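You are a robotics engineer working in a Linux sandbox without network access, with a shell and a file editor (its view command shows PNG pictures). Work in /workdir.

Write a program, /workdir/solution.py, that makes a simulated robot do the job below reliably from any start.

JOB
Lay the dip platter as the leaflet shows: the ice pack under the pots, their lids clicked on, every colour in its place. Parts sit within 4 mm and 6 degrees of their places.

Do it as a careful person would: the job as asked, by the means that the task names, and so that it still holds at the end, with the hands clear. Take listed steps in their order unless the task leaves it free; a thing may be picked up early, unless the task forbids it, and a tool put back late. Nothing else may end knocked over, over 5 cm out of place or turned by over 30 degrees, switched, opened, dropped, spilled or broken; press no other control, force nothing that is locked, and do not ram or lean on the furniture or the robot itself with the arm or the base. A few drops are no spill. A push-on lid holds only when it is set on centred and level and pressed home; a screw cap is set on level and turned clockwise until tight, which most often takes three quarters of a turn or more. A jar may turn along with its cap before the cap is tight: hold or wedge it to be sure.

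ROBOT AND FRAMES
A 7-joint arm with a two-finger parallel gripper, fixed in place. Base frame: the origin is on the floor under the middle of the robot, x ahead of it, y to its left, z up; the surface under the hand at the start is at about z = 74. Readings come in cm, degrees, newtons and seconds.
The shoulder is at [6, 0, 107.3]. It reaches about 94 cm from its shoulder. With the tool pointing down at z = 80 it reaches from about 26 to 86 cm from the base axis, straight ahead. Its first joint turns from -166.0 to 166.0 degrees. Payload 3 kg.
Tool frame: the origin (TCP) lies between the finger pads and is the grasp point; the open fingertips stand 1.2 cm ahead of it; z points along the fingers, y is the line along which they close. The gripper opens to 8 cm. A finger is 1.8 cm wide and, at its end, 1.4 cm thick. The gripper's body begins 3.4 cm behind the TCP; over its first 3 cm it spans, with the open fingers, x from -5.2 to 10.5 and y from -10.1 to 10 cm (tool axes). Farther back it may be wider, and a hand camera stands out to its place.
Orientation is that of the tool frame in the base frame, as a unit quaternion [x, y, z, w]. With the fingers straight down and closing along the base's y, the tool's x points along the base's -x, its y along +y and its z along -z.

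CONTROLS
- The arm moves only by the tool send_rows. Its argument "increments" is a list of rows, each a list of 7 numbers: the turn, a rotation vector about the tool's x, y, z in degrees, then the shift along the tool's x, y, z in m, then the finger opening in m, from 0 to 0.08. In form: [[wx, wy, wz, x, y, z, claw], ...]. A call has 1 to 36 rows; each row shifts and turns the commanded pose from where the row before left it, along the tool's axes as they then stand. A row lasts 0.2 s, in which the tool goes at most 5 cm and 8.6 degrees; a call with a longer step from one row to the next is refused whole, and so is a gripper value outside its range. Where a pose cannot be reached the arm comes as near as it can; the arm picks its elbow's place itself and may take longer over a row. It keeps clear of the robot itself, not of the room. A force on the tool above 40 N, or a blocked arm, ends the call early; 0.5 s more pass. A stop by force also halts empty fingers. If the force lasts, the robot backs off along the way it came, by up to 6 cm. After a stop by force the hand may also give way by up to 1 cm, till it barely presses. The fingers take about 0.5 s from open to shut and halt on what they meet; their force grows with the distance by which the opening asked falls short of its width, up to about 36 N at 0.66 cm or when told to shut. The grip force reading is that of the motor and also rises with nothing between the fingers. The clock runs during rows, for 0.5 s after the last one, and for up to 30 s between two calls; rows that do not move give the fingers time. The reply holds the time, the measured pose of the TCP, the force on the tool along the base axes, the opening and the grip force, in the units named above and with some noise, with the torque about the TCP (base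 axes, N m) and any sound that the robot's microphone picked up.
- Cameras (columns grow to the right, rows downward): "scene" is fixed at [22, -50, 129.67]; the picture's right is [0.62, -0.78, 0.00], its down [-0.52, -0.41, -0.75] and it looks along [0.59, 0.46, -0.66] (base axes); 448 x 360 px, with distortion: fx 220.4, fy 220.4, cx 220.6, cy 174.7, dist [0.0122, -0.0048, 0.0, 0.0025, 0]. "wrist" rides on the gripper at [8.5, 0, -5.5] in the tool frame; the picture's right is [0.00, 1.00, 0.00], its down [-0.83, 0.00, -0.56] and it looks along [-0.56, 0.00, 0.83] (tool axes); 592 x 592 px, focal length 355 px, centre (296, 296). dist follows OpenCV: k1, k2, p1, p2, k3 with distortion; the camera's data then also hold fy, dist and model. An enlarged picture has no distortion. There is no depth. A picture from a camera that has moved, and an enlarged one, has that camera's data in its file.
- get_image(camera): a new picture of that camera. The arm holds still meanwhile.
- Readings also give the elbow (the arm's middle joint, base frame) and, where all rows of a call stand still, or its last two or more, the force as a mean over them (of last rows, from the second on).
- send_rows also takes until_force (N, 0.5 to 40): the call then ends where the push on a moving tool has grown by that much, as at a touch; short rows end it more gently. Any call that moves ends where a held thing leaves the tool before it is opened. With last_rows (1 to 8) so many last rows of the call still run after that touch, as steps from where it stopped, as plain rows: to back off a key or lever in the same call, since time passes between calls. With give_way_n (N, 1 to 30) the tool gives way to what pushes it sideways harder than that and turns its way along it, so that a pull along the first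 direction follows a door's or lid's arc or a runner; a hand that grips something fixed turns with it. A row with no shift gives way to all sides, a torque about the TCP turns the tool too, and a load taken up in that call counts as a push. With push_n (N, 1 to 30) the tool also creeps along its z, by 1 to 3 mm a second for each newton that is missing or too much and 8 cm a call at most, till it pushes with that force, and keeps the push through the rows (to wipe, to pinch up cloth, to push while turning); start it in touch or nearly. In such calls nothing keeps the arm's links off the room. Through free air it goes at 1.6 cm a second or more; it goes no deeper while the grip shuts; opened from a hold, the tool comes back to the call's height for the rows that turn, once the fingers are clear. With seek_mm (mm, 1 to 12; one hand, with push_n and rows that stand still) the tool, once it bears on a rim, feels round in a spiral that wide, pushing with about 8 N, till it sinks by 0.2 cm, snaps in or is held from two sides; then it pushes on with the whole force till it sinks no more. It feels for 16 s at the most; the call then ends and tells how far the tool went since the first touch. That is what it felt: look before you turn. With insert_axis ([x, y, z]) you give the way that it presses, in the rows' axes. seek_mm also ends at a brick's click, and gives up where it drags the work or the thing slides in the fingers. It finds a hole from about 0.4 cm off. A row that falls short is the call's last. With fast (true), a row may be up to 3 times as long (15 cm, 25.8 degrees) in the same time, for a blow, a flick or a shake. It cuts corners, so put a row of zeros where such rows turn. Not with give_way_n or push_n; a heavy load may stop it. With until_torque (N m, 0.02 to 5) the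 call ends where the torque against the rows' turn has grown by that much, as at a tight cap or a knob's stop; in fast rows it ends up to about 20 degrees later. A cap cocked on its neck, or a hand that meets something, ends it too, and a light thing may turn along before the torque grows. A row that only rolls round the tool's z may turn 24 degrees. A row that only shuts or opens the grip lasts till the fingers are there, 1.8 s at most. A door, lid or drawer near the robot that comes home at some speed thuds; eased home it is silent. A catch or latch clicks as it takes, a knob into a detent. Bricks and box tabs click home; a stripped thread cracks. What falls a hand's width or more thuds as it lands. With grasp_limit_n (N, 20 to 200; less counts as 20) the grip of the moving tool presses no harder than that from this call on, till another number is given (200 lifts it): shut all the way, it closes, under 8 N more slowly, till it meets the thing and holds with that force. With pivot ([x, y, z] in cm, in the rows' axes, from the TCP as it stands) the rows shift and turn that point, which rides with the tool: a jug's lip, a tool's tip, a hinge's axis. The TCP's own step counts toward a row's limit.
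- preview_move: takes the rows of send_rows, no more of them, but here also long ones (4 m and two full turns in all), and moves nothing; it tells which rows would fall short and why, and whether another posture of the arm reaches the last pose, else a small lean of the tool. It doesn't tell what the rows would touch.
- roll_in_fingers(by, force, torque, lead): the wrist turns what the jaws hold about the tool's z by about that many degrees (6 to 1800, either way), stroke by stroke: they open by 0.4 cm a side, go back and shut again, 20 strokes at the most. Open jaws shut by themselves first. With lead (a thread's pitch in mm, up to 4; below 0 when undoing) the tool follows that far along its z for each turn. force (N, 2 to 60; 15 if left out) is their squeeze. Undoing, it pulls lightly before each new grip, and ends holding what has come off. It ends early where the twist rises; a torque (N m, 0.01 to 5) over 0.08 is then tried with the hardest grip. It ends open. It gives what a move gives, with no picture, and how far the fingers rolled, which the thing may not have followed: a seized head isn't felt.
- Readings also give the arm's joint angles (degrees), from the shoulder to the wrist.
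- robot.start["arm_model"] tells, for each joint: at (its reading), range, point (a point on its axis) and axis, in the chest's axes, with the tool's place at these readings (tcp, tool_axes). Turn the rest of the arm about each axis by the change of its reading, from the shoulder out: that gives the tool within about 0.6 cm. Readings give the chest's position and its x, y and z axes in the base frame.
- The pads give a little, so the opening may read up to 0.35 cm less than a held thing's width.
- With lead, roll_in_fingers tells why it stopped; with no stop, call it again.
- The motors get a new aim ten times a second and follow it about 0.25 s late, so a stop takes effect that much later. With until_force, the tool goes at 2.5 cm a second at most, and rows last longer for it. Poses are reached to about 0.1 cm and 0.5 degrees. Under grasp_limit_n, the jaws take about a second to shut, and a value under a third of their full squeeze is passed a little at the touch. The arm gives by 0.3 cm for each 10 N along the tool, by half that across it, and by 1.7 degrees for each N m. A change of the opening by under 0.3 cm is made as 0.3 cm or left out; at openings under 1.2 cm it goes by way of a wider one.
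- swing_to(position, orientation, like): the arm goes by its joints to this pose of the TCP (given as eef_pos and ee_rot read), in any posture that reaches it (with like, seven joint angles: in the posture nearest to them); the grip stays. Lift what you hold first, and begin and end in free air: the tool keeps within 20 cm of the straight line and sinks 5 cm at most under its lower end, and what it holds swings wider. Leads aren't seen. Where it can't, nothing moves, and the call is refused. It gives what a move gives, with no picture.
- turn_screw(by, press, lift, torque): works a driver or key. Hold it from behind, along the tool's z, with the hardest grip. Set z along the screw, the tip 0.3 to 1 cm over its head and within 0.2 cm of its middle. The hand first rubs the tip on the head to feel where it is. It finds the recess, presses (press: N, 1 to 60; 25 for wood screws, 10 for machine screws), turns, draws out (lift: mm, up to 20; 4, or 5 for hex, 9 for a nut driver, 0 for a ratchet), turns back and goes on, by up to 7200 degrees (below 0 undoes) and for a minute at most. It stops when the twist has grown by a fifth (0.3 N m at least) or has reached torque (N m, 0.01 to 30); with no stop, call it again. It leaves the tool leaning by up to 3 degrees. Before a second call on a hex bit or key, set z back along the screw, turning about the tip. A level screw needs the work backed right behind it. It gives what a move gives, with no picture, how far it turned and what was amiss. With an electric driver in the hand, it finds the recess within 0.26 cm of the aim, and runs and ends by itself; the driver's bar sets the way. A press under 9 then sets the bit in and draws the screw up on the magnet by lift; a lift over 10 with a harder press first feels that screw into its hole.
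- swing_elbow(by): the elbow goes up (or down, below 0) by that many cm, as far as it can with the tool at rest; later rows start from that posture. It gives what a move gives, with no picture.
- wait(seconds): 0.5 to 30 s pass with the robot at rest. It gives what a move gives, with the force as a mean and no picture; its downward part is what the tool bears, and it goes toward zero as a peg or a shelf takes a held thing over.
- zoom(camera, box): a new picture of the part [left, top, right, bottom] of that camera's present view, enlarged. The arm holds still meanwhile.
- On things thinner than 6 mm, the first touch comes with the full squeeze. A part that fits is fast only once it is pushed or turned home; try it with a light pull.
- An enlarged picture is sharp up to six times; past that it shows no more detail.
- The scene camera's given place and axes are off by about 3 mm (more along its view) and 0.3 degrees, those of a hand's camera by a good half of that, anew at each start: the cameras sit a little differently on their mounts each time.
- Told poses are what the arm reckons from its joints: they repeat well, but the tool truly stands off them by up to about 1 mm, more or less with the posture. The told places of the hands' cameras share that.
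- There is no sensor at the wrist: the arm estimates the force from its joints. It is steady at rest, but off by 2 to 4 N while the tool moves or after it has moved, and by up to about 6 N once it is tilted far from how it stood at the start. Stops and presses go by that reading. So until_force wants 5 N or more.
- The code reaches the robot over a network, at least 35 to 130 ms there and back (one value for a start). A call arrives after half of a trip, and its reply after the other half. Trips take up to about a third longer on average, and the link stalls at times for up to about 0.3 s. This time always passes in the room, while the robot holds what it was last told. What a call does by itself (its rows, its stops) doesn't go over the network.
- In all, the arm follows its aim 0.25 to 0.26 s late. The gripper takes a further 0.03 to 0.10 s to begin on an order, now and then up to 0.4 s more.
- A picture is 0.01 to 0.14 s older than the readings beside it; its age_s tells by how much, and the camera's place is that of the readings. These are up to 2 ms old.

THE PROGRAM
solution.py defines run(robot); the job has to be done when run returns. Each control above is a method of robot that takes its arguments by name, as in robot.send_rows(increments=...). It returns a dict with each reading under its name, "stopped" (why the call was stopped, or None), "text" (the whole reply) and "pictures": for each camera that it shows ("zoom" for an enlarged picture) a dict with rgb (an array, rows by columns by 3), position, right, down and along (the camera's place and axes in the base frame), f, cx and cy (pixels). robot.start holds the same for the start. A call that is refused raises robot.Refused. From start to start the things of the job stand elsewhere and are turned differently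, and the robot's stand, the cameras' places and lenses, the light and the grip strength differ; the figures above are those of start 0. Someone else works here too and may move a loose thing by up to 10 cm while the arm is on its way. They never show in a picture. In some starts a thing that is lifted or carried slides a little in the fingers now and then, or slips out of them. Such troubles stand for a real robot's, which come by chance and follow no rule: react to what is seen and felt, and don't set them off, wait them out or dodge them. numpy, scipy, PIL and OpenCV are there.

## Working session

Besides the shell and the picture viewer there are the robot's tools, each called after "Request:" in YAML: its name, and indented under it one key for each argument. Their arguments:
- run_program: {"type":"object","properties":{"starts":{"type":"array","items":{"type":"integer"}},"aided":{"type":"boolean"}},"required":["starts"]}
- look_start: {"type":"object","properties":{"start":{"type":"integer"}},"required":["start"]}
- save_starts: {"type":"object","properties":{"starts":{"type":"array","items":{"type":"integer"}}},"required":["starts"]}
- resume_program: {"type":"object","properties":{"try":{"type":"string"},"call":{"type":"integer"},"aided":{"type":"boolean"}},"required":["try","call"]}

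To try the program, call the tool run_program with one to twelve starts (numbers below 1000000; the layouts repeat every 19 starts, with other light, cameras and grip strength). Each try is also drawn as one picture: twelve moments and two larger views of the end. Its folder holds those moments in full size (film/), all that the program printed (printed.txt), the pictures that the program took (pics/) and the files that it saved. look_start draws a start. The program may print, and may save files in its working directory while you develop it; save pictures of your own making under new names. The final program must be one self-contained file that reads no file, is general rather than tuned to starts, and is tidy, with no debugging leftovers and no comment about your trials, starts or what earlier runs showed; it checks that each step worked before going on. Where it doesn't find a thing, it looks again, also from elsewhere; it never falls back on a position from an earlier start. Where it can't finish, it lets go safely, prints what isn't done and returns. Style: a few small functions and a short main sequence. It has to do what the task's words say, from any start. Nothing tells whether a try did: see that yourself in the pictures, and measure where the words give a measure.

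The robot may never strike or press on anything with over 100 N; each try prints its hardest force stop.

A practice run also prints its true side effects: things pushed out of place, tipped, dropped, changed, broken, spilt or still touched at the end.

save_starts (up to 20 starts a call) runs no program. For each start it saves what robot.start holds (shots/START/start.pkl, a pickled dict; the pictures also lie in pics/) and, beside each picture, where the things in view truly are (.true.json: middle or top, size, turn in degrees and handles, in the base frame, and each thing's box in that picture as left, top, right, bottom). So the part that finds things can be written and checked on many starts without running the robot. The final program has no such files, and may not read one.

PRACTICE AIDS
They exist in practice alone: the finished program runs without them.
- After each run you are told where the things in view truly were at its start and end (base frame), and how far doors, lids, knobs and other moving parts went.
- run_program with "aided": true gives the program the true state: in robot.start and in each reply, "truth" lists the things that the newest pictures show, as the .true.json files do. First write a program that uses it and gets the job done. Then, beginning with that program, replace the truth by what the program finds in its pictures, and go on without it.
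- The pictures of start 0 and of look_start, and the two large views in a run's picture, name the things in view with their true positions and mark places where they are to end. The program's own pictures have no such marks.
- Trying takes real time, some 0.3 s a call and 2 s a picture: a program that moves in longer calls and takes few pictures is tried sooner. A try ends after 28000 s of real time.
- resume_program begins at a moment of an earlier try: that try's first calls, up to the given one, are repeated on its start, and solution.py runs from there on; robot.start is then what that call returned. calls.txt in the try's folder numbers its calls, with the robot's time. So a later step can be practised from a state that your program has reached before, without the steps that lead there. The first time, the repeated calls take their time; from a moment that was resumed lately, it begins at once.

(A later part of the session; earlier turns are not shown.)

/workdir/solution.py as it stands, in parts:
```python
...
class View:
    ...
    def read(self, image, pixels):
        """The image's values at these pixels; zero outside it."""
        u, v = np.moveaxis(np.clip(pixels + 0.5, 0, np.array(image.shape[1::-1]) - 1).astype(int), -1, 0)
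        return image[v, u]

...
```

```bash
cd /workdir && cat src/40_world.py src/50_arm.py src/60_survey.py
```

```text
# ---------------------------------------------------------------- what is known of the table

class Relief:
    """How high the things stand, as maps in which they are grown sideways by each of MARGINS."""
    MARGINS, CELL = (0, 0.1, 0.3, 0.6, 1.4), 0.1
    CORNER, SIZE = np.array([-50, -65]), np.array([900, 1300])

    def __init__(self, station, things):
        self.back, self.ground = inv(station), station[2, 3]
        points = carry(self.back, np.vstack([carry(thing.pose, thing.shape.surface) for thing in things]))
        heights = np.zeros(self.SIZE, np.float32)
        np.maximum.at(heights, self.cells(points), points[:, 2].astype(np.float32))
        heights = cv2.morphologyEx(heights, cv2.MORPH_CLOSE, np.ones((3, 3)))
        brushes = [cv2.getStructuringElement(cv2.MORPH_ELLIPSE, (round(2 * margin / self.CELL) + 1,) * 2) for margin in self.MARGINS]
        self.maps = np.dstack([cv2.dilate(heights, brush) for brush in brushes])

    def cells(self, points):
        return tuple(np.moveaxis(np.clip((points[..., :2] - self.CORNER) / self.CELL + 0.5, 0, self.SIZE - 1).astype(int), -1, 0))

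    def height(self, points):
        return self.maps[self.cells(carry(self.back, points))]

    def rise(self, poses, points):
        """How far each pose must rise for its points to clear everything, for each margin."""
        poses = (self.back @ poses).astype(np.float32)
        points = np.float32(points) @ poses[:, :3, :3].transpose(0, 2, 1) + poses[:, None, :3, 3]
        return (self.maps[self.cells(points)] - points[..., 2:]).max(1)


def strewn(station, low, high, count, rest=flat()):
    """Guessed poses all over a region of the table."""
    poses = np.tile(rest, (count, 1, 1))
    poses[:, :3, :3] = turn(np.outer(RANDOM.uniform(0, 360, count), EZ)) @ poses[:, :3, :3]
    poses[:, :2, 3] += RANDOM.uniform(low, high, (count, 2))
    return station @ poses


def judged(thing, at, views, others, spread):
    """The fitted pose near at, and how surely the thing is there."""
    at, share = fit(Thing(thing.name, thing.shape, at), views, others, spread)
    return at, share * min(1, 0.5 + colour_share(thing.shape.skin, at[None], views)[0])


def best_pose(thing, guesses, views, others):
    """The pose near any of the guesses that suits the pictures best, and how surely."""
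    wobble = thing.kind.wobble
    found = []
    for at in likely_poses(thing.shape, guesses, views, np.array([1, 1, 0.4, wobble, wobble, 6])):
        found.append(judged(thing, at, views, others, (0.6, 0.6, 0.3, 0.3 + wobble, 0.3 + wobble, 3)))
    return max(found, key=lambda pair: pair[1])


class Table:
    """The things on the table, where they were last seen."""
    SURE = 0.36

    def __init__(self):
        self.boards, self.platter = Thing("boards", boards_shape()), Thing("platter", platter_shape())
        self.leaflet, self.parts = Thing("leaflet", leaflet_shape()), make_parts()
        self.loose = sum(self.parts.values(), [])
        self.things = [self.boards, self.platter, self.leaflet, *self.loose]

    def others(self, *without):
        return [thing for thing in self.things if thing.pose is not None and thing not in without]

    def relief(self, *without):
        return Relief(self.boards.pose, self.others(*without))

    def floor_under(self, points):
        """The height of the table, the board or the platter's floor there."""
        table, raised = self.boards.pose[2, 3], False
        for thing in [thing for thing in (self.boards, self.platter) if thing.pose is not None]:
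            inside = carry(inv(thing.pose), np.atleast_2d(points) * (1, 1, 0) + (table + 0.4) * EZ)
            raised |= thing.shape.hides(inside, inside, 0)
        return table + 0.8 * raised

    def guesses(self, thing):
        """Lots of guessed poses, in a batch for each way that the thing can lie."""
        station = self.boards.pose
        if thing is self.platter:
            yield scatter([station], (5, 5, 0, 0, 0, 12), 5000)
        elif thing is self.leaflet:
            yield scatter([station @ pose((15, 0, 0.1), turn(-60 * EY))], (4, 7, 0, 0, 0, 10), 5000)
        else:
            for rest in thing.kind.rests:
                poses = strewn(station, (-39, -46), (22, 46), 100000, rest)
                if thing.pose is not None:
                    poses[::2, :2, 3] = thing.pose[:2, 3] + RANDOM.normal(0, 7, (50000, 2))
                poses[:, 2, 3] += self.relief(thing).height(poses[:, :3, 3])[:, 1]
                yield poses

    def search(self, thing, views):
        """Looks for the thing in its stands and in its place, then all over these views."""
        def rank(find):
            return find[1] - 0.12 * sum(gap(find[0], doubt)[0] < 2 for doubt in thing.doubts)

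        others = self.others(thing, *thing.riders)
        blanked = [view.without(others, [other for other in others if other is self.leaflet or other.name == thing.name]) for view in views]
        homes = [self.boards.pose @ seat for seat in thing.kind.seats] + ([thing.goal, thing.pose] if thing.base else [])
        found = [(at, sure + 0.05) for at, sure in (judged(thing, home, blanked, others, (0.3, 0.3, 0.1, 1, 1, 2)) for home in homes)]
        for guesses in self.guesses(thing):
            if max(map(rank, found), default=0) < 0.62:
                found.append(best_pose(thing, guesses, blanked, others))
        return any(self.settle(thing, at, views) for at, sure in sorted(found, key=rank, reverse=True) if sure > self.SURE + 0.1)

    def confirm(self, thing, views, spread=0.35):
        """Whether the thing is about where it was; refines its pose."""
        tilt = 1 + thing.kind.wobble / 2
        at, sure = judged(thing, thing.pose, views, self.others(thing), (spread, spread, spread, tilt, tilt, 8 * spread))
        return sure > self.SURE and self.settle(thing, at, views)

    def at_rest(self, thing, at):
        """The nearest pose in which the thing lies level on the ground, and the least height at which it may be as it is."""
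        rest = max((rest @ twin for rest, twin in product(thing.kind.rests, thing.kind.twins)), key=lambda rest: at[2, :3] @ rest[2, :3])
        middle, points = pose(carry(at, thing.shape.surface.mean(0))), carry(at, thing.shape.surface[::5])
        floors = self.floor_under(points) if thing.kind.grips else np.full(len(points), self.boards.pose[2, 3])
        level = nudged(middle, np.r_[0, 0, 0, np.degrees(np.cross(at[:3, :3] @ rest[2, :3], EZ))]) @ inv(middle) @ at
        level[2, 3] = np.median(floors) + rest[2, 3]
        return level, at[2, 3] + (floors - points[:, 2]).max()

    def settle(self, thing, at, views):
        """Takes the thing to stand in its stand or lie level on what is under it, unless the pictures speak against that.
        False if it would hang in the air."""
        middle = pose(thing.shape.surface.mean(0))
        sight = (views[-1].camera - at @ middle)[:3, 3]
        level, lowest = self.at_rest(thing, at)
        options = [(shifted(at, sight / sight[2] * max(0, lowest - at[2, 3])), thing.kind.wobble / 3 + 0.1, 1.5, 0)]
        for height in [level[2, 3]] + ([thing.goal[2, 3]] if thing.base else []):
            start = shifted(level, (height - level[2, 3]) * EZ)
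            sink = ((start - at) @ middle)[2, 3]
            if gap(start, at)[1] < 14 and abs(sink) < 1.3:
                options.append((shifted(start, sight * (1, 1, 0) / sight[2] * sink), 0.01, 1.5, 0.12))
        for seat in thing.kind.seats:
            if gap(self.boards.pose @ seat @ middle, at @ middle)[0] < 2:
                options.append((self.boards.pose @ seat, 0.01, 0.3, 0.2))
        others = self.others(thing)
        fitted = [(*judged(thing, start, views, others, (0.2, 0.2, 0.01 + lean / 20, lean, lean, yaw)), bonus) for start, lean, yaw, bonus in options]
        at = max(fitted, key=lambda option: option[1] + option[2])[0]
        if self.relief(thing).rise(at[None], thing.shape.surface[::5])[0, 2] < -0.8:
            return False
        thing.move_to(min((at @ twin for twin in thing.kind.twins), key=lambda at: gap(at, thing.goal)[1]) if thing.base else at)
        return True

    def refresh(self, views, but=None):
        """Brings the poses of the things that these views should show up to date; gives those that are gone."""
        gone = []
        for thing in self.others(self.boards, but):
            if max(edges_in_view(view, thing, [view.hand, *self.others(thing)])[-1] for view in views) > 0.4:
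                if not (self.confirm(thing, views) or self.search(thing, views)):
                    gone.append(thing)
        return gone


# ---------------------------------------------------------------- the arm

SHOULDER = np.array([6, 0, 107.3])


class Setback(Exception):
    """A step did not work."""


def tool_at(x, y, z, heading, lean_x=0.0, lean_y=0.0):
    return pose((x, y, z), turn((lean_x, lean_y, 0)) @ turn(heading * EZ) @ DOWN)


def wrist_turn(tools):
    """How far the hand is turned from facing away from the robot, and that bearing."""
    bearing = np.degrees(np.arctan2(tools[..., 1, 3], tools[..., 0, 3]))
    heading = np.degrees(np.arctan2(-tools[..., 1, 0] - tools[..., 0, 1], tools[..., 1, 1] - tools[..., 0, 0]))
    return (heading - bearing + 135) % 360 - 135, bearing


def stance(tool):
    """The arguments of tool_at for this pose; between two of them the wrist stays within its range."""
    heading = sum(wrist_turn(tool))
    return np.r_[tool[:3, 3], heading, between(tool_at(0, 0, 0, heading), tool)[3:5]]


def strain(tools):
    """How awkward each pose is for the arm; infinite where it is out of reach."""
    fingers = tools[:, :3, 2]
    flange = tools[:, :3, 3] - 20.7 * fingers - SHOULDER
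    reach = np.hypot(dot(flange, fingers), norm(np.cross(flange, fingers), axis=1) - 8.8)
    lean, (twist, _) = np.degrees(np.arccos(np.clip(-fingers[:, 2], -1, 1))), wrist_turn(tools)
    cost = (lean / 14) ** 2 + (twist / 150) ** 2 + 2 * np.maximum(reach - 68.5, 0)
    return np.where((30 < reach) & (reach < 70.3) & (lean < 58) & (-100 < twist) & (twist < 192), cost, np.inf)


def within_reach(tool):
    """The pose, drawn in towards the robot if it is too far off."""
    while np.isinf(strain(tool[None])[0]) and norm(tool[:2, 3]) > 60:
        tool = shifted(tool, -0.5 * unit(tool[:3, 3] * (1, 1, 0)))
    return tool


def hand_points(opening):
    return np.vstack([fingers_shape(round(opening, 1)).surface, palm_shape().surface])


class Arm:
    def __init__(self, robot):
        self.robot, self.opening, self.load, self.heard = robot, 8.0, None, ""
        self.note(robot.start)
        self.aim = self.pose
        self.mount = inv(self.pose) @ camera_of(robot.start["pictures"]["wrist"])
        self.camera_fix, self.gain = pose(), 1.0

    def note(self, reply):
        self.pose = pose(reply["eef_pos"], Rotation.from_quat(reply["ee_rot"]).as_matrix())
        self.width, self.force = reply["width"], np.array(reply["wrist_force"])
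        self.heard += str(reply.get("heard") or "")

    def follow(self, path, **options):
        """Runs through the poses, one to a row. False if a force stopped it."""
        steps = [(between(a, b).reshape(2, 3) @ a[:3, :3]) for a, b in zip([self.aim, *path], path)]
        rows = [[*swing, *shift / 100, self.opening / 100] for shift, swing in steps]
        for first in range(0, len(rows), 36):
            reply = self.robot.send_rows(increments=np.array(rows[first:first + 36]).tolist(), **options)
            self.note(reply)
            self.aim = self.pose if reply["stopped"] else path[first:first + 36][-1]
            if self.load and (self.width < 0.5 * self.load.width or "left the tool" in str(reply["stopped"])):
                self.load.part.pose, self.load = self.pose @ self.load.pose, None
                raise Setback("it slipped out of the fingers")
            if reply["stopped"]:
                return False
        return True

    def move(self, goal, step=4.0):
        """Goes straight to goal, easing in and out."""
        a, b = stance(self.aim), stance(goal)
        count = int(1.5 * max(norm(b[:3] - a[:3]) / step, norm(b[3:] - a[3:]) / 7.5)) + 2
        shares = np.linspace(0, 1, count + 1)[1:]
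        if not self.follow([tool_at(*(a + (b - a) * share)) for share in shares ** 2 * (3 - 2 * shares)]):
            raise Setback("the hand met something")
        if (gap(self.pose, goal) > (0.8, 4)).any():
            self.aim = self.pose
            raise Setback("the arm fell short")

    def move_exactly(self, goal):
        self.move(goal, 1.5)
        for _ in range(2):
            if (gap(self.pose, goal) > (0.04, 0.3)).any():
                self.follow([nudged(self.aim, between(self.pose, goal))] * 2)

    def lower(self, depth, step=0.25):
        """Goes down by depth or until it touches; tells how much of the way is left."""
        count, floor = int(depth / step) + 1, self.pose[2, 3] - depth
        self.follow([shifted(self.aim, -depth * (k + 1) / count * EZ) for k in range(count)], until_force=6)
        return self.pose[2, 3] - floor

    def feel_in(self):
        """Feels round for the way down where the held part bears on a rim; tells how far it sank."""
        height = self.pose[2, 3]
        self.follow([self.aim] * 2, push_n=9, seek_mm=4, insert_axis=(-self.aim[2, :3]).tolist())
        self.aim = self.pose
        return height - self.pose[2, 3]

    def lift(self, height):
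        self.move(within_reach(shifted(self.aim, height * EZ)), 1.5)

    def grip(self, opening, **options):
        self.opening = opening
        self.follow([self.aim], **options)

    def travel(self, goal, relief):
        """Goes up, across and down to goal, just high enough to clear everything."""
        a, b = stance(self.aim), stance(goal)
        points = hand_points(max(self.width, self.opening))
        if self.load:
            points = np.vstack([points, carry(self.load.pose, self.load.part.shape.surface[::3])])
        way = np.array([tool_at(*at) for at in np.linspace(a, b, 40)])
        height = max((way[:, 2, 3] + relief.rise(way, points)[:, -1]).max() + 1.5, relief.ground + 6.5 - (way[:, 2, :3] @ points.T).min())
        for at in a, b:
            self.move(within_reach(tool_at(*at[:2], max(height, at[2]), *at[3:])))
        if height > b[2]:
            self.move(goal, 2.0)

    def picture(self):
        self.note(self.robot.wait(seconds=0.5))
        self.aim = self.pose
        return self.robot.get_image(camera="wrist")["pictures"]["wrist"]

    def view_of(self, picture):
        camera = camera_of(picture)
        return View(picture, camera @ self.camera_fix, camera @ inv(self.mount), self.width, self.gain)

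    def look(self):
        return self.view_of(self.picture())

    def pose_to_see(self, point, distance, axes):
        """The pose with these axes from which the camera looks at the point."""
        return pose(point - axes @ carry(self.mount, distance * EZ), axes)


# ---------------------------------------------------------------- looking the table over

VANTAGES = [(-1, 30, 32, -12), (0, 0, 30, -12), (2, -30, 34, -12), (-18, -30, 36, -25)]     # x, y, distance, lean


def calibrate(arm, pictures):
    """Corrects the camera's given place by where the fingers show."""
    fixes = []
    for view in map(arm.view_of, pictures):
        seen, _ = fit(Thing("fingers", finger_edges(arm.width), view.hand.pose), [view], [], [0.2] * 3 + [0.1] * 3, view.camera)
        fixes.append(between(pose(), inv(view.camera) @ view.hand.pose @ inv(seen) @ view.camera))
    arm.camera_fix = arm.camera_fix @ nudged(pose(), np.median(fixes, 0))


def find_boards(arm, table):
    """Finds the grey boards from high up, and takes the white balance from them."""
    boards, pictures = table.boards, []
    arm.lift(114 - arm.pose[2, 3])
    for bearings in (-40, 5, 50), (75, 28, -18, -65):
        for bearing in bearings:
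            arm.move(flat(6, yaw=bearing) @ tool_at(44, 0, 116, 0, 0, 8))
            pictures.append(arm.picture())
        calibrate(arm, pictures)
        views = [arm.view_of(picture) for picture in pictures]
        guesses = strewn(flat(z=74), (15, -70), (90, 80), 200000)
        boards.pose, sure = best_pose(boards, guesses[dot(guesses[:, :2, 0], unit(guesses[:, :2, 3])) > 0.6], views, [])
        if sure > 0.45:
            boards.pose = flat(*boards.pose[:3, 3], yaw_of(boards.pose))
            grey = carry(boards.pose, boards.shape.skin[boards.shape.skin[:, 6] == 0, :3])
            samples = [view.read(view.rgb, view.project(grey))[view.read(view.free, view.project(grey))] for view in views]
            arm.gain = BOARD_GREY / np.median(np.vstack(samples), 0)
            return [arm.view_of(picture) for picture in pictures]
    raise Setback("the boards were not found")


def look_from(arm, table, point, distance, lean, heading=0):
    """A view of a point that is given in the boards' frame."""
    station = table.boards.pose
    tool = arm.pose_to_see(carry(station, point), distance, (station @ tool_at(0, 0, 0, heading) @ pose(axes=turn(-lean * EY)))[:3, :3])
    with suppress(Setback):
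        arm.travel(within_reach(tool), table.relief())
    return arm.look()


def survey(arm, table, things, views=()):
    """Finds these things, looking again from other sides for those that do not show."""
    views = list(views)
    for heading in 0, 35, -35:
        arm.grip(8.0)
        views += [look_from(arm, table, (x, y, 2), distance, lean, heading) for x, y, distance, lean in VANTAGES]
        table.boards.pose, _ = fit(table.boards, views[-4:], table.others(table.boards), (0.5, 0.5, 0.3, 0.01, 0.01, 0.6))
        things = [thing for thing in things if not table.search(thing, views[-5:])]
        if not things:
            return
    raise Setback(f"the {things[0].name} was not found")


def best_order(view, leaflet, things, spots, size):
    """The things in the order in which their colours show at these spots of the leaflet's drawing."""
    def colour_at(points):
        return view.read(view.rgb, view.project(carry(leaflet.pose, DRAWING + DRAWING_SCALE * points))).mean(0)

    paper = colour_at(np.vstack([grid((-8, y, 0), (8, y, 0), (9, 1, 1)) for y in (-17, 17)]))
    patches = np.float32([[colour_at(spot + grid(-size, size, (7, 7, 1))) / paper for spot in spots]])
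    hue, saturation, _ = cv2.cvtColor(patches, cv2.COLOR_RGB2HSV)[0].T
    known = np.array([list(COLOURS.values())[int(thing.shape.skin[-1, 6])] for thing in things])
    miss = abs(saturation * np.exp(1j * np.radians(hue)) - (known[:, 2:4].mean(1) * np.exp(1j * np.radians(known[:, 0])))[:, None]) ** 2
    order = min(permutations(range(len(things))), key=lambda order: miss[order, range(len(spots))].sum())
    return [things[k] for k in order]


def read_leaflet(arm, table):
    """Gives every part its place, the coloured ones as the leaflet's view from above has them."""
    leaflet, platter, parts = table.leaflet, table.platter, table.parts
    for heading in 0, 20, -20:
        view = look_from(arm, table, carry(inv(table.boards.pose) @ leaflet.pose, DRAWING), 28, 15, heading)
        if table.confirm(leaflet, [view]) or table.search(leaflet, [view]):
            break
    else:
        raise Setback("the leaflet could not be read")
    holes, lanes = grid((0, -8.8, 0), (0, 8.8, 0), (1, 3, 1)), grid((-4.6, -10.56, 0.8), (-4.6, 10.56, 0.8), (1, 5, 1))
    parts["pots"] = best_order(view, leaflet, parts["pots"], holes + 5 * EX, np.array([1, 1, 0]))
    parts["bundles"] = best_order(view, leaflet, parts["bundles"], lanes * (1, 1, 0), np.array([2.5, 1, 0]))
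    holder, = parts["holder"]
    places = {
        "ice": [(platter, flat(5, 0, 0.8))], "holder": [(platter, flat(5, 0, 4))],
        "pots": [(holder, pose(hole - 1.4 * EZ)) for hole in holes], "lids": [(pot, flat(z=4.45)) for pot in parts["pots"]],
        "spoons": [(holder, flat(0, y, -1.4)) for y in (4.4, -4.4)], "dividers": [(platter, flat(-4.6, y, 0.8, 90)) for y in SLOTS],
        "bundles": [(platter, pose(lane)) for lane in lanes],
    }
    for sort in parts:
        for part, (base, place) in zip(parts[sort], places[sort]):
            part.base, part.place = base, place
            base.fitting.append(part)
```

```bash
cd /workdir && cat src/70_plan.py; cat hooks.py
```

```text
# ---------------------------------------------------------------- choosing a grasp

PLAYS = {1.0: 0.0, 0.5: 3.0, 0.25: 12.0}             # how much wider than the part the fingers open, and its drawback
TIGHTNESS = np.array([np.inf, 12, 6, 2.5, 0.8, 0])   # the drawback of clearing none, one or more of the margins
DETOUR = 14                                          # that of putting a part down for a new grasp


@dataclass
class Load:
    """A part and how it is held, or is to be held."""
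    part: Thing
    pose: np.ndarray          # in the tool's frame
    width: float
    opening: float
    twin: np.ndarray          # how it is turned at its goal
    spot: np.ndarray = None   # where it is put down, if not in its place
    aside: bool = False       # whether it is only moved out of the way
    cost: float = 0.0
    view: View = None         # how it looked in the fingers at that pose

    @property
    def grasp(self):
        return self.part.pose @ inv(self.pose)

    @property
    def target(self):
        return (self.part.goal if self.spot is None else self.spot) @ self.twin @ inv(self.pose)

    def lowest(self, relief):
        """The target, raised as far as the fingers need to open there."""
        return shifted(self.target, max(0, relief.rise(self.target[None], hand_points(self.width + 0.6))[0, 1] + 0.05) * EZ)


@lru_cache(None)
def grasps_of(part):
    """The tool's poses, in the part's frame, that hold it without hitting it; their widths and drawbacks."""
    found = []
    for (core, line, width, drawback), angle, side in product(part.kind.grips, np.arange(0, 360, 7.5), (-1, 1)):
        fingers = turn(angle * line) @ (EX if line[2] else -EZ)
        grasp = pose(core - 0.6 * fingers, np.column_stack([np.cross(side * line, fingers), side * line, fingers]))
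        points = carry(grasp, hand_points(width + 0.6)[::2])
        if not part.shape.hides(points, points, 0.12).any():
            found.append((grasp, width, drawback - part.kind.grips[0][3]))
    return [np.array(column) for column in zip(*found)]


def costs_at(tools, relief, openings, slack=0.0):
    """For each pose of the tool, how awkward and how tight it is there; it may stay higher by slack."""
    poses, openings = tools.reshape(-1, 4, 4), np.broadcast_to(openings, tools.shape[:-2]).ravel()
    costs = strain(poses)
    for opening in np.unique(openings):
        chosen = np.flatnonzero(np.isfinite(costs) & (openings == opening))
        for some in np.array_split(chosen, len(chosen) // 200 + 1):
            rise = relief.rise(poses[some], hand_points(opening)) + 0.08
            costs[some] += TIGHTNESS[(rise < slack).sum(1)] + 4 * np.clip(rise[:, 1] - slack + 1, 0, slack)
    return costs.reshape(tools.shape[:-2])


def spots_for(table, part):
    """Where the part may be put down for a while: the spot, its turns there, how far it may drop, the drawback."""
    station, others, detour = table.boards.pose, table.others(part), DETOUR * (1 + 2 * part.detours)
    seats = [station @ seat for seat in part.kind.seats]
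    spots = [(seat, np.array(part.kind.twins), 0, detour) for seat in seats if all(gap(seat, other.pose)[0] > 2 for other in table.others())]
    bare = np.array([station @ pose(place) for place in grid((-31, -36, 0), (-20, 36, 0), (5, 25, 1))])
    room = np.vstack([radius * circle(24) for radius in np.linspace(0, 5 + np.ptp(part.shape.surface, axis=0).max() / 2, 7)])
    crowded, distance = Relief(station, others).rise(bare, room)[:, -1], norm(bare[:, :2, 3], axis=1)
    spot = bare[np.argmin(norm(bare[:, :2, 3] - part.pose[:2, 3], axis=1) + 100 * crowded + 10 * np.maximum(50 - distance, 0))]
    for k, stand in enumerate(part.kind.stands):
        spots.append((spot, np.array(ALL_TURNS) @ stand, is_thin(part, stand), detour + 25 * bool(seats) + 4 * k))
    return spots


def is_thin(part, at):
    """Whether it lies so flat that the fingertips meet the ground before they are well round it."""
    return np.ptp(carry(at, part.shape.surface)[:, 2]) < 1.2


def plan_for(table, part, tool, aside=False, ignore=None, inertia=0.3):
    """The best grasp that takes the part to its place, or to a free spot if that is much easier; or None.
    inertia is the drawback of turning the tool."""
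    grasps, widths, drawbacks = grasps_of(part)
    twins, relief, thin = np.array(part.kind.twins), table.relief(part, ignore), is_thin(part, part.pose)
    tools = part.pose @ twins[:, None] @ grasps
    picks = np.array([costs_at(tools, relief, widths + play, thin) + cost for play, cost in PLAYS.items()])
    picks += sum(8 * np.exp(-norm(tools - miss, axis=(2, 3)) ** 2) for miss in part.misses)
    picks = (picks + inertia * norm(tools[..., :3, :3] - tool[:3, :3], axis=(2, 3)) + drawbacks).reshape(-1, len(grasps))
    usable = np.flatnonzero(np.isfinite(picks.min(0)))
    best, lowest = None, np.inf
    for spot, turns, slack, cost in [(None, twins, part.kind.drop, 0)] * (not aside) + spots_for(table, part):
        if picks.min() + cost < lowest:
            puts = costs_at((part.goal if spot is None else spot) @ turns[:, None] @ grasps[usable], relief, widths[usable] + 0.6, slack)
            totals = picks.min(0)[usable] + puts.min(0) + cost
            k, grasp = totals.argmin(), usable[totals.argmin()]
            play, twin = divmod(picks[:, grasp].argmin(), len(twins))
            if totals[k] < lowest:
                lowest, opening = totals[k], widths[grasp] + list(PLAYS)[play]
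                at = shifted(tools[twin, grasp], thin * relief.rise(tools[twin, [grasp]], hand_points(opening))[0, 0] * EZ)
                best = Load(part, inv(at) @ part.pose, widths[grasp], opening, turns[puts[:, k].argmin()] @ inv(twins[twin]), spot, aside, lowest)
    return best


def next_load(table, waiting, tool):
    """The plan for an easy one of these parts; if none can be grasped, for a loose one that is in the way."""
    loads = []
    for load in filter(None, (plan_for(table, part, tool) for part in waiting)):
        loads.append(load)
        if load.cost < 10:
            break
    if loads:
        return min(loads, key=lambda load: load.cost)
    for part, other in product(waiting, table.loose):
        if other is not part and not other.laid and gap(part.pose, other.pose)[0] < 16 and plan_for(table, part, tool, ignore=other):
            if load := plan_for(table, other, tool, aside=True):
                return load
    raise Setback("no grasp is free")


# ================= DEV HOOKS =================
import pickle as _pk, time as _tm, traceback as _tb
np.set_printoptions(precision=2, suppress=True, linewidth=200)
_D = dict(n=0, truth=[], arm=None, table=None, t0=_tm.time(), calls=0, clock=0)
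_LOG = []
def _log(*a): _LOG.append('%3d c%d t%.0f ' % (_D['n'], _D['calls'], _D['clock']) + ' '.join(str(x) for x in a))
def _tname(t): return {'dip spoon':'spoon','white divider':'divider','clear pot lid':'lid','red pepper bundle':'pepper bundle','white radish bundle':'radish bundle','baby corn bundle':'corn bundle','bamboo platter':'platter'}.get(t['name'], t['name'].replace(' dip', ''))
_H = {'platter':4.8,'ice pack':1.8,'pot holder':2.8,'lid':1.4,'spoon':11.2,'divider':2.8}
def _err(thing, at=None):
    at = thing.pose if at is None else at
    c = [t for t in _D['truth'] if _tname(t) == thing.name]
    if not c or at is None: return ''
    mid = carry(at, (0, 0, _H.get(thing.name, 5.2 if 'pot' in thing.name else 3.45) / 2)); t = min(c, key=lambda t: norm(mid - t['centre']))
    if norm(mid - t['centre']) > 4: return '(true far %s)' % np.array(t['centre'])
    S = _D['table'].boards.pose
    return 'ERR %s yaw %.1f tilt %.0f/%.0f' % ((mid - t['centre']) @ S[:3, :3], (yaw_of(at) - t['yaw'] - 90 + 90) % 180 - 90, np.degrees(np.arccos(min(1, at[2, 2]))), t['tilt'])
def _st(at): return None if at is None else (inv(_D['table'].boards.pose) @ at)[:3, 3]
class _Robot:
    def __init__(s, r): s.r, s.start, s.Refused = r, r.start, r.Refused
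    def __getattr__(s, k):
        def call(**kw):
            rep = getattr(s.r, k)(**kw); _D['calls'] += 1; _D['clock'] = rep.get('clock', _D['clock'])
            _D['text'] = rep.get('text', '')
            if k == 'get_image': _D['truth'] = rep.get('truth', [])
            if rep.get('stopped') or rep.get('heard'): _log('   ', k, str(rep.get('stopped'))[:50], rep.get('heard'), 'F', rep.get('wrist_force'), 'w', rep.get('width'), _st(pose(rep['eef_pos'])) if _D['table'].boards.pose is not None else '')
            return rep
        return call
def _wrap(owner, name, after=None, before=None):
    f = getattr(owner, name) if owner else globals()[name]
    def g(*a, **k):
        if before: before(*a, **k)
        try: r = f(*a, **k)
        except Setback as e:
            _log('  !!', name, e); raise
        if after: after(r, *a, **k)
        return r
    setattr(owner, name, g) if owner else globals().__setitem__(name, g)
def _pic(r, arm):
    _D['n'] += 1; t = _D['table']
    _pk.dump(dict(pic={k: v for k, v in r.items() if k != 'rgb'}, jpg=cv2.imencode('.png', r['rgb'])[1], fix=arm.camera_fix, mount=arm.mount, gain=arm.gain, width=arm.width, truth=_D['truth'],
                  poses=[x.pose for x in t.things], places=[(x.base and t.things.index(x.base), x.place) for x in t.things], load=arm.load and (t.things.index(arm.load.part), arm.load.pose, None)), open('v%03d.pkl' % _D['n'], 'wb'))
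_wrap(Arm, 'picture', _pic)
_wrap(Arm, '__init__', lambda r, a, *k: _D.update(arm=a))
_wrap(Table, '__init__', lambda r, t: _D.update(table=t))
_wrap(None, 'judged', lambda r, *a: _D['js'].append(round(float(r[1]), 2)))
_D['js'] = []
def _js(): j = _D['js'][-8:]; _D['js'] = []; return j
_wrap(Table, 'search', lambda r, t, th, v: _log('search', th.name, r, _js(), _st(th.pose), _err(th)))
_wrap(Table, 'confirm', lambda r, t, th, *a: _log('confirm', th.name, r, _js(), _st(th.pose), _err(th), 'off %.2f %.1f' % tuple(misplacement(th)) if th.base and misplacement(th)[0] < 3 else ''))
_wrap(None, 'plan_for', lambda r, t, p, *a, **k: _log('plan', p.name, *(['NONE'] if r is None else ['PARK' if r.spot is not None else '', 'pick', stance(r.grasp)[3:].round(), 'put', stance(r.target)[3:].round(), 'open %.1f' % r.opening])))
_wrap(None, 'in_hand', lambda r, *a: _D['js'].append(round(float(r[1]), 2)))
_wrap(None, 'follow_slide', lambda r, l, v: _log('  inhand', _js()[-6:], 'SLID %s' % between(_D['was'], l.pose) if l.view is v else '', 'w', _D['arm'].width, _err(l.part)), lambda l, v: _D.update(was=l.pose))
_wrap(None, 'fit', lambda r, *a: _D.update(q=r[1]))
_wrap(None, 'go_in', lambda r, a, l, *k: _log('  go_in', r, 'dz %.2f' % (a.pose - l.target)[2, 3]))
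_wrap(None, 'rub', lambda r, a, s: _log('  rub', np.array(s)[-1], _st(a.pose), a.force))
_wrap(Arm, 'feel_in', lambda r, a: _log('  FEEL sank %.2f' % r, _D['text'][:160].replace('\n', ' ')))
_wrap(None, 'check', lambda r, a, t, p: _log('CHECK', p.name, 'off %.2f %.1f' % tuple(misplacement(p))))
_wrap(None, 'find_base', lambda r, t, p, v: _log('  base', r, 'q %.2f' % _D['q'], 'vis %.2f' % edges_in_view(v, p.base, [v.hand, *t.others(p.base)])[-1], _st(p.base.pose), _err(p.base)))
_wrap(Arm, 'lower', lambda r, a, *k: _log('  lower', k, 'left %.2f' % r, 'F', a.force))
_wrap(Arm, 'move_exactly', lambda r, a, g: gap(a.pose, g)[0] > 0.06 and _log('  exact', between(g, a.pose)))
for _n in ('press_on', 'lies_flat', 'recover', 'survey', 'draw_home', 'look_over', 'put_aside'): _wrap(None, _n, None, (lambda n: lambda *a, **k: _log(n))(_n))
_run = run
for _n in ('pick_up', 'put_down', 'hover_over'): _wrap(None, _n)
def run(robot):
    try: _run(_Robot(robot))
    except Exception: print(_tb.format_exc()[-900:]); _log(_tb.format_exc())
    finally:
        print('pics', _D['n'], 'calls', _D['calls'], 'real %.0f' % (_tm.time() - _D['t0']))
        open('log.txt', 'w').write('\n'.join(_LOG) + '\n')
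```

```bash
cd /workdir && cat src/80_job.py
```

```text
# ---------------------------------------------------------------- taking a part

HOVER = 7.0                                       # how far over its work the hand stops to look
SEATING = np.array([0.1, 0.04, 0.1, 1, 1, 1])     # how far off the plan a part may sit in the fingers


def hover_over(arm, table, load):
    """Goes over the part until it shows where it is expected; gives the plan for it as it lies."""
    for inertia in 1, 4, 16, 64:
        over = shifted(load.grasp, HOVER * EZ)
        arm.opening = max(load.opening, 4.0)
        arm.travel(within_reach(over), table.relief())
        if not table.confirm(load.part, [arm.look()], 0.5):
            raise Setback("it is not where it was")
        if not (load := plan_for(table, load.part, arm.pose, load.aside, inertia=inertia)):
            raise Setback("no grasp is free")
        if (gap(over, shifted(load.grasp, HOVER * EZ)) < (2.0, 20)).all():
            return load
    raise Setback("it does not keep still")


def pick_up(arm, table, load):
    part, arm.opening = load.part, load.opening
    part.misses.append(load.grasp)
    arm.move_exactly(shifted(load.grasp, 3.0 * EZ))
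    if arm.lower(3.0, 0.4) > 0.4:
        raise Setback("the fingers met something")
    arm.grip(0.0, grasp_limit_n=part.kind.squeeze)
    if not 0.75 * load.width - 0.1 < arm.width < load.width + 0.35:
        arm.grip(load.opening)
        raise Setback("the fingers did not close on it")
    load.pose = shifted(load.pose, (inv(arm.pose) @ load.grasp)[:3, 3] * (1, 0, 1))
    load.view = arm.look()
    arm.load, arm.heard, part.laid, part.pressed = load, "", False, False
    arm.lift(2.5)


def in_hand(load, view, near, spread):
    """The held part's pose in the tool's frame as the view shows it, and how surely."""
    tool = view.hand.pose
    at, share = fit(Thing(load.part.name, load.part.shape, tool @ near), [view], [], spread, tool)
    return inv(tool) @ at, share


def follow_slide(load, view):
    """Notes it if the part has slid down in the fingers: each of the two pictures has to speak for its own pose."""
    def share(view, at):
        return in_hand(load, view, at, SEATING / 10)[1]

    old, down = in_hand(load, load.view, load.pose, SEATING)[0], unit(-view.hand.pose[2, :3] * (1, 0, 1))
    ways = [down] if down[2] > 0.97 else [down, EZ]
    new = max((shifted(old, far * way) for way in ways for far in np.arange(0.15, 1.5, 0.05)), key=lambda at: share(view, at))
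    if min(share(load.view, old) - share(load.view, new), share(view, new) - share(view, old)) > 0.08:
        load.pose, load.view = new @ inv(old) @ load.pose, view
    load.part.pose = view.hand.pose @ load.pose


# ---------------------------------------------------------------- putting it down

def find_base(table, part, view):
    """Sees where exactly the thing is that the part belongs in or on; False if it should show and does not."""
    base, others = part.base, table.others(part.base)
    if edges_in_view(view, base, [view.hand, *others])[-1] < 0.15:
        return True
    spread = (0.2, 0.2, 0.01, 0.01, 0.01, 0.5) if part.kind.clicks else (0.45, 0.45, 0.08, 0.01, 0.01, 1.2)
    at, share = fit(base, [view], others, spread)
    if share > table.SURE:
        base.move_to(at)
    return share > table.SURE


def hook_on(arm, lid, tool):
    """Brings a lid down tilted, draws its low side against the pot and levels it, so that it cannot catch on the rim."""
    way = unit(np.cross(EZ, tool[:3, 1]))
    low = pose(lid.goal[:3, 3] + 2.4 * way)

    def tilted(angle, by=0):
        return shifted(nudged(low, np.r_[0, 0, 0, angle * np.cross(EZ, way)]) @ inv(low) @ tool, by)

    arm.move_exactly(tilted(10, 0.3 * way + 1.3 * EZ))
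    arm.lower(1.1, 0.2)
    arm.follow([shifted(arm.aim, -slide * way) for slide in (0.2, 0.4, 0.55)], until_force=6)
    arm.follow([tilted(angle, (arm.aim - tilted(10))[:3, 3]) for angle in (8, 6, 4, 2, 0)], until_force=6)
    arm.follow([shifted(tool, (arm.aim - tool)[2, 3] * EZ)], until_force=6)


def go_in(arm, load, relief, aside):
    """Lowers the held part, gently from where it comes near anything; tells how far short it stopped."""
    part, tool = load.part, load.lowest(relief)
    if part.kind.clicks and load.spot is None:
        hook_on(arm, part, shifted(tool, aside))
        return arm.lower(max(arm.pose[2, 3] - tool[2, 3], 0) + 0.1, 0.2)
    early = max(relief.rise((tool @ load.pose)[None], part.shape.surface[::3])[0, 3], 0.8) + 0.7
    arm.move_exactly(shifted(tool, aside + early * EZ))
    left = arm.lower(early + 0.1 * np.allclose(tool, load.target))
    if left > part.kind.short and part.kind.feels and load.spot is None:
        left -= arm.feel_in()
    return left


def likely_miss(load, relief, left):
    """A guess at the way in which the held part is off, from how far short it was stopped."""
    at = load.lowest(relief) @ load.pose
    ways = circle(8, yaw_of(at))
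    rises = relief.rise(np.array([shifted(at, 0.4 * way) for way in ways]), load.part.shape.surface)[:, 0]
    return ways[np.argmin(abs(rises - left) + RANDOM.uniform(0, 0.4, len(ways)))]


def put_down(arm, table, load):
    """Brings the part into its place or onto its spot, and lets go once it is in."""
    relief, aside = table.relief(load.part), np.zeros(3)
    for _ in range(4):
        tool = load.lowest(relief)
        height = max(relief.rise((tool @ load.pose)[None], load.part.shape.surface[::3])[0, 2], 1) + 4.5
        arm.travel(within_reach(shifted(tool, height * EZ)), relief)
        view = arm.look()
        follow_slide(load, view)
        if load.spot is None and not find_base(table, load.part, view):
            raise Setback("its place has moved")
        relief = table.relief(load.part)
        if (left := go_in(arm, load, relief, aside)) < load.part.kind.short:
            return let_go(arm, table, load)
        aside = -0.2 * likely_miss(load, relief, left)
        arm.lift(3)
    raise Setback("it does not go in")


def let_go(arm, table, load):
    arm.load, part = None, load.part
    arm.grip(min(load.width + 0.6, 8.0))
    if load.spot is None:
        part.move_to(part.goal)
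    else:
        part.move_to(table.at_rest(part, load.target @ load.pose)[0])
        part.detours += 1
    arm.lift(HOVER)


def misplacement(part):
    """How far the part is from its place, in cm and in degrees."""
    middle = pose(part.shape.surface.mean(0))
    far, angle = gap(part.pose @ middle, part.goal @ middle)
    return far, np.degrees(norm(part.pose[:3, 2] - part.goal[:3, 2])) if len(part.kind.twins) in (1, len(ALL_TURNS)) else angle


def in_place(part):
    """A loose part has to lie close to its place; the others are held there once they are in."""
    far, angle = misplacement(part)
    if part.kind.room:
        return far < part.kind.room + 0.025 * part.nudges and angle < 5
    return far < 0.48 * (1 + part.laid) and angle < 5 * (1 + part.laid)


def top_of(part, at):
    """The point on top of the part's middle, if it lay at this pose."""
    points = carry(at, part.shape.surface)
    return np.append(points.mean(0)[:2], points[:, 2].max())


def look_at(arm, table, part, distance, heading):
    return look_from(arm, table, carry(inv(table.boards.pose), top_of(part, part.pose)) * (1, 1, 0) + 2 * EZ, distance, -10, heading)


def check(arm, table, part):
    """Sees how the part lies that is under the hand; a divider shows only its edge from there."""
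    views = [arm.look()]
    if part in table.parts["dividers"]:
        views.append(look_at(arm, table, part, 21, 50))
    if not (table.confirm(part, views, 0.25) or table.confirm(part, views, 0.6)):
        raise Setback("it is not where it was put")
    if misplacement(part)[0] < 3:
        find_base(table, part, views[0])


# ---------------------------------------------------------------- pressing it home

def hover_tips(arm, table, part):
    """Brings the nearly shut fingertips over the part; gives the tool's axes."""
    tools = np.array([tool_at(*top_of(part, part.pose) + 1.2 * EZ, yaw_of(part.pose) + heading) for heading in range(0, 360, 15)])
    tool = tools[np.argmin(costs_at(tools, table.relief(part), 1.0) + 0.3 * norm(tools - arm.pose, axis=(1, 2)))]
    arm.opening = 1.0
    arm.travel(shifted(tool, HOVER * EZ), table.relief())
    return tool[:3, :3]


def touch(arm, point, axes, early=0.8):
    """Sets the fingertips on the point, going gently from so far over it; tells how far over it they touch."""
    arm.move_exactly(pose(point + (1.3 + early) * EZ, axes))
    return arm.lower(early + 0.8, 0.2) - 0.8


def rub(arm, stops):
    """Draws the fingertips through these offsets while they press down lightly, as far as that goes easily."""
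    pressing = shifted(arm.aim, -0.13 * EZ)
    arm.follow([pressing] * 2)
    for stop in stops:
        arm.follow([shifted(pressing, shift) for shift in np.linspace((arm.aim - pressing)[:3, 3], stop, 5)[1:]], until_force=8)


def press_on(arm, table, lid):
    """Presses the lid with the fingertips until it clicks."""
    axes, idle, lid.pressed = hover_tips(arm, table, lid), arm.force[2], True
    touch(arm, top_of(lid, lid.pose), axes)
    for _ in range(10):
        if "snap" in arm.heard or arm.force[2] - idle > 29:
            break
        arm.follow([shifted(arm.aim, -0.25 * EZ)])
    arm.lift(HOVER)
    if "snap" not in arm.heard:
        raise Setback("it did not click on")


def lies_flat(arm, table, pack):
    """Feels whether the ice pack lies on the floor of its bed; if not, rubs it to and fro so that it falls off its ledge."""
    flat_down = touch(arm, top_of(pack, pack.goal), hover_tips(arm, table, pack), 2.5) < 0.33
    if not flat_down:
        rub(arm, 0.6 * np.array([EX, -EX, EY, -EY]) @ pack.goal[:3, :3].T)
    arm.lift(HOVER)
    return flat_down


def inspect(arm, table, part):
    """Takes a close look at a part that is about in its place; tells whether it is."""
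    hover_tips(arm, table, part)
    check(arm, table, part)
    return in_place(part)


def draw_home(arm, table, part):
    """Draws a part that lies loose in its compartment to the middle, with the fingertips on top of it."""
    if not inspect(arm, table, part):
        part.nudges += 1
        length = np.ptp(part.shape.surface, axis=0)
        arms = np.outer((0, -0.35, 0.35), length * (length == length.max()))
        strokes = (carry(part.goal, arms + part.shape.surface.mean(0)) - carry(part.pose, arms + part.shape.surface.mean(0))) * (1, 1, 0)
        k = np.argmax(norm(strokes, axis=1) - (0, 0.12, 0.12))
        stroke = strokes[k] + part.kind.rolls * part.pose[:3, 1] * (strokes[k] @ part.pose[:3, 1])
        touch(arm, top_of(part, part.pose) + part.pose[:3, :3] @ arms[k] - stroke / 4, arm.aim[:3, :3])
        rub(arm, [stroke + 0.06 * unit(stroke)])
        arm.lift(HOVER)
        part.pose = nudged(part.pose, between(part.pose, part.goal) / 2)
        check(arm, table, part)


# ---------------------------------------------------------------- the job

def put_aside(arm, table, load):
    """Puts what the hand holds on the handiest free spot."""
    options, relief = [], table.relief(load.part)
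    for spot, turns, slack, cost in spots_for(table, load.part):
        costs = cost + costs_at(spot @ turns @ inv(load.pose), relief, load.width + 0.6, slack)
        options.append((costs.min(), spot, turns[costs.argmin()]))
    _, load.spot, load.twin = min(options, key=lambda option: option[0])
    put_down(arm, table, load)


def find_again(arm, table, part):
    """Looks for the part from two sides, else all over the table, and then once more from near; gives the views."""
    part.doubts.append(part.pose)
    views = [look_at(arm, table, part, 27, heading) for heading in (-40, 40)]
    if not (table.search(part, views) or table.confirm(part, views)):
        survey(arm, table, [part])
    views.append(look_at(arm, table, part, 20, 0))
    if not (table.confirm(part, views[-1:]) and table.confirm(part, views)):
        part.doubts.append(part.pose)
        survey(arm, table, [part], views[-1:])
    return views


def find_gone(arm, table, things):
    if things:
        with suppress(Setback):
            survey(arm, table, things)


def recover(arm, table, part):
    """Frees the hand and sees where the part, its place and their neighbours are now."""
    if arm.load:
        put_aside(arm, table, arm.load)
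    arm.grip(min(arm.width + 0.4, 8.0))
    arm.lift(HOVER)
    arm.opening = 8.0
    views = find_again(arm, table, part)
    find_gone(arm, table, table.refresh(views + [look_from(arm, table, (0, 0, 2), 30, -12)], part))


def carry_over(arm, table, load):
    load = hover_over(arm, table, load)
    pick_up(arm, table, load)
    put_down(arm, table, load)
    check(arm, table, load.part)


def bring_home(arm, table, part):
    """Does what is left to do for a part that lies in its place, or nearly."""
    if part.kind.clicks:
        press_on(arm, table, part)
    elif part in table.parts["ice"] and not lies_flat(arm, table, part):
        return check(arm, table, part)
    elif not in_place(part):
        draw_home(arm, table, part)
    part.laid = in_place(part)


def is_done(table, part):
    """The ice pack is out of sight and out of reach once the holder is on."""
    return part.laid and (in_place(part) or part in table.parts["ice"] and table.parts["holder"][0].laid)


def lay_all(arm, table, parts):
    """Lays the parts of one step, and sets right what goes wrong on the way."""
    troubled = None
    for _ in range(4 * len(parts) + 10):
        try:
            if part := troubled:
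                recover(arm, table, part)
            waiting = [part for part in parts if not is_done(table, part)]
            if not waiting:
                return
            part = min(waiting, key=lambda part: misplacement(part)[0])
            if misplacement(part)[0] < 1.6 if part.kind.drop else in_place(part) and not part.pressed:
                bring_home(arm, table, part)
            else:
                load = next_load(table, waiting, arm.pose)
                part = load.part
                carry_over(arm, table, load)
            troubled = None
        except Setback as setback:
            print(f"{part.name}: {setback}")
            troubled = part
    raise Setback(f"the {part.name} could not be laid")


def look_over(arm, table):
    """Looks at the platter from two sides, and closely at what seems out of place; tells whether all is in place."""
    arm.grip(8.0)
    middle = carry(inv(table.boards.pose), table.platter.pose[:3, 3] + 3 * EZ)
    find_gone(arm, table, table.refresh([look_from(arm, table, middle + (0, y, 0), 24, -20) for y in (6, -6)]))
    with suppress(Setback):
        return all(is_done(table, part) or misplacement(part)[0] < 2 and inspect(arm, table, part) for part in table.loose)
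    return False


def give_up(arm, table, reason):
    """Sets down what the hand holds, takes the hand clear and tells what is left to do."""
    with suppress(Setback, arm.robot.Refused):
        if arm.load:
            put_aside(arm, table, arm.load)
    with suppress(Setback, arm.robot.Refused):
        if arm.load:
            arm.lower(arm.pose[2, 3] - table.boards.pose[2, 3])
        arm.load = None
        arm.grip(min(arm.width + 1, 8.0))
        arm.lift(HOVER)
    left = [part.name for part in table.loose if not is_done(table, part)]
    print(f"Not finished: {reason}. Not laid: {', '.join(left)}.")


def run(robot):
    arm, table = Arm(robot), Table()
    try:
        views = find_boards(arm, table)
        survey(arm, table, table.things[1:], views[1:2])
        read_leaflet(arm, table)
        for _ in range(3):
            for parts in table.parts.values():
                lay_all(arm, table, parts)
            if look_over(arm, table):
                return print("The platter is laid.")
        raise Setback("parts keep leaving their places")
    except (Setback, robot.Refused) as reason:
        give_up(arm, table, reason)
```

```bash
cd /workdir && export OMP_NUM_THREADS=1 && cat > undefined.py <<'E'
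import ast, builtins, sys
src=open('solution.py').read(); t=ast.parse(src)
defs=set(dir(builtins))
for n in ast.walk(t):
    if isinstance(n,(ast.FunctionDef,ast.ClassDef)): defs.add(n.name)
    if isinstance(n,ast.Name) and isinstance(n.ctx,ast.Store): defs.add(n.id)
    if isinstance(n,ast.arg): defs.add(n.arg)
    if isinstance(n,ast.alias): defs.add((n.asname or n.name).split('.')[0])
    if isinstance(n,ast.ExceptHandler) and n.name: defs.add(n.name)
used={n.id for n in ast.walk(t) if isinstance(n,ast.Name) and isinstance(n.ctx,ast.Load)}|{n.attr for n in ast.walk(t) if isinstance(n,ast.Attribute)}
print('undefined', {n.id for n in ast.walk(t) if isinstance(n,ast.Name) and isinstance(n.ctx,ast.Load)}-defs)
print('unused', {n.name for n in ast.walk(t) if isinstance(n,(ast.FunctionDef,ast.ClassDef))}-used)
E
python undefined.py; timeout 500 python t_plan.py 25 27 29 2>&1 | tail -70 | cut -c1-150
```

```text
undefined set()
unused {'__getattr__', '__init__'}
6
  red pot          [ 12.58 -35.54   0.54]  w 4.8 pick h 3 l 20 c 5.6 put h 60 l 38 c 7.4
  spoon            [  8.   -41.99   0.8 ]  w 2.4 pick h 0 l 15 c 1.2 put h 0 l 15 c 1.1
   30s
8
  red pot          [ 11.26 -34.9    0.98] PARK w 4.8 pick h 15 l 41 c 11.5 put h 15 l 45 c 10.3
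  spoon            [  7.96 -42.06   0.8 ]  w 2.4 pick h 45 l 15 c 3.9 put h 45 l 15 c 1.1
   27s
10
  spoon            [  8.02 -41.9    0.8 ] PARK w 2.4 pick h 45 l 30 c 5.5 put h 30 l 46 c 10.8
  red pot          [ 11.98 -36.19   0.8 ] PARK w 4.8 pick h 209 l 39 c 12.8 put h -0 l 45 c 10.3
  spoon            [-28.29  -7.52   0.45]  w 2.4 pick h 30 l 37 c 7.4 put h 45 l 53 c 14.1
   28s
```

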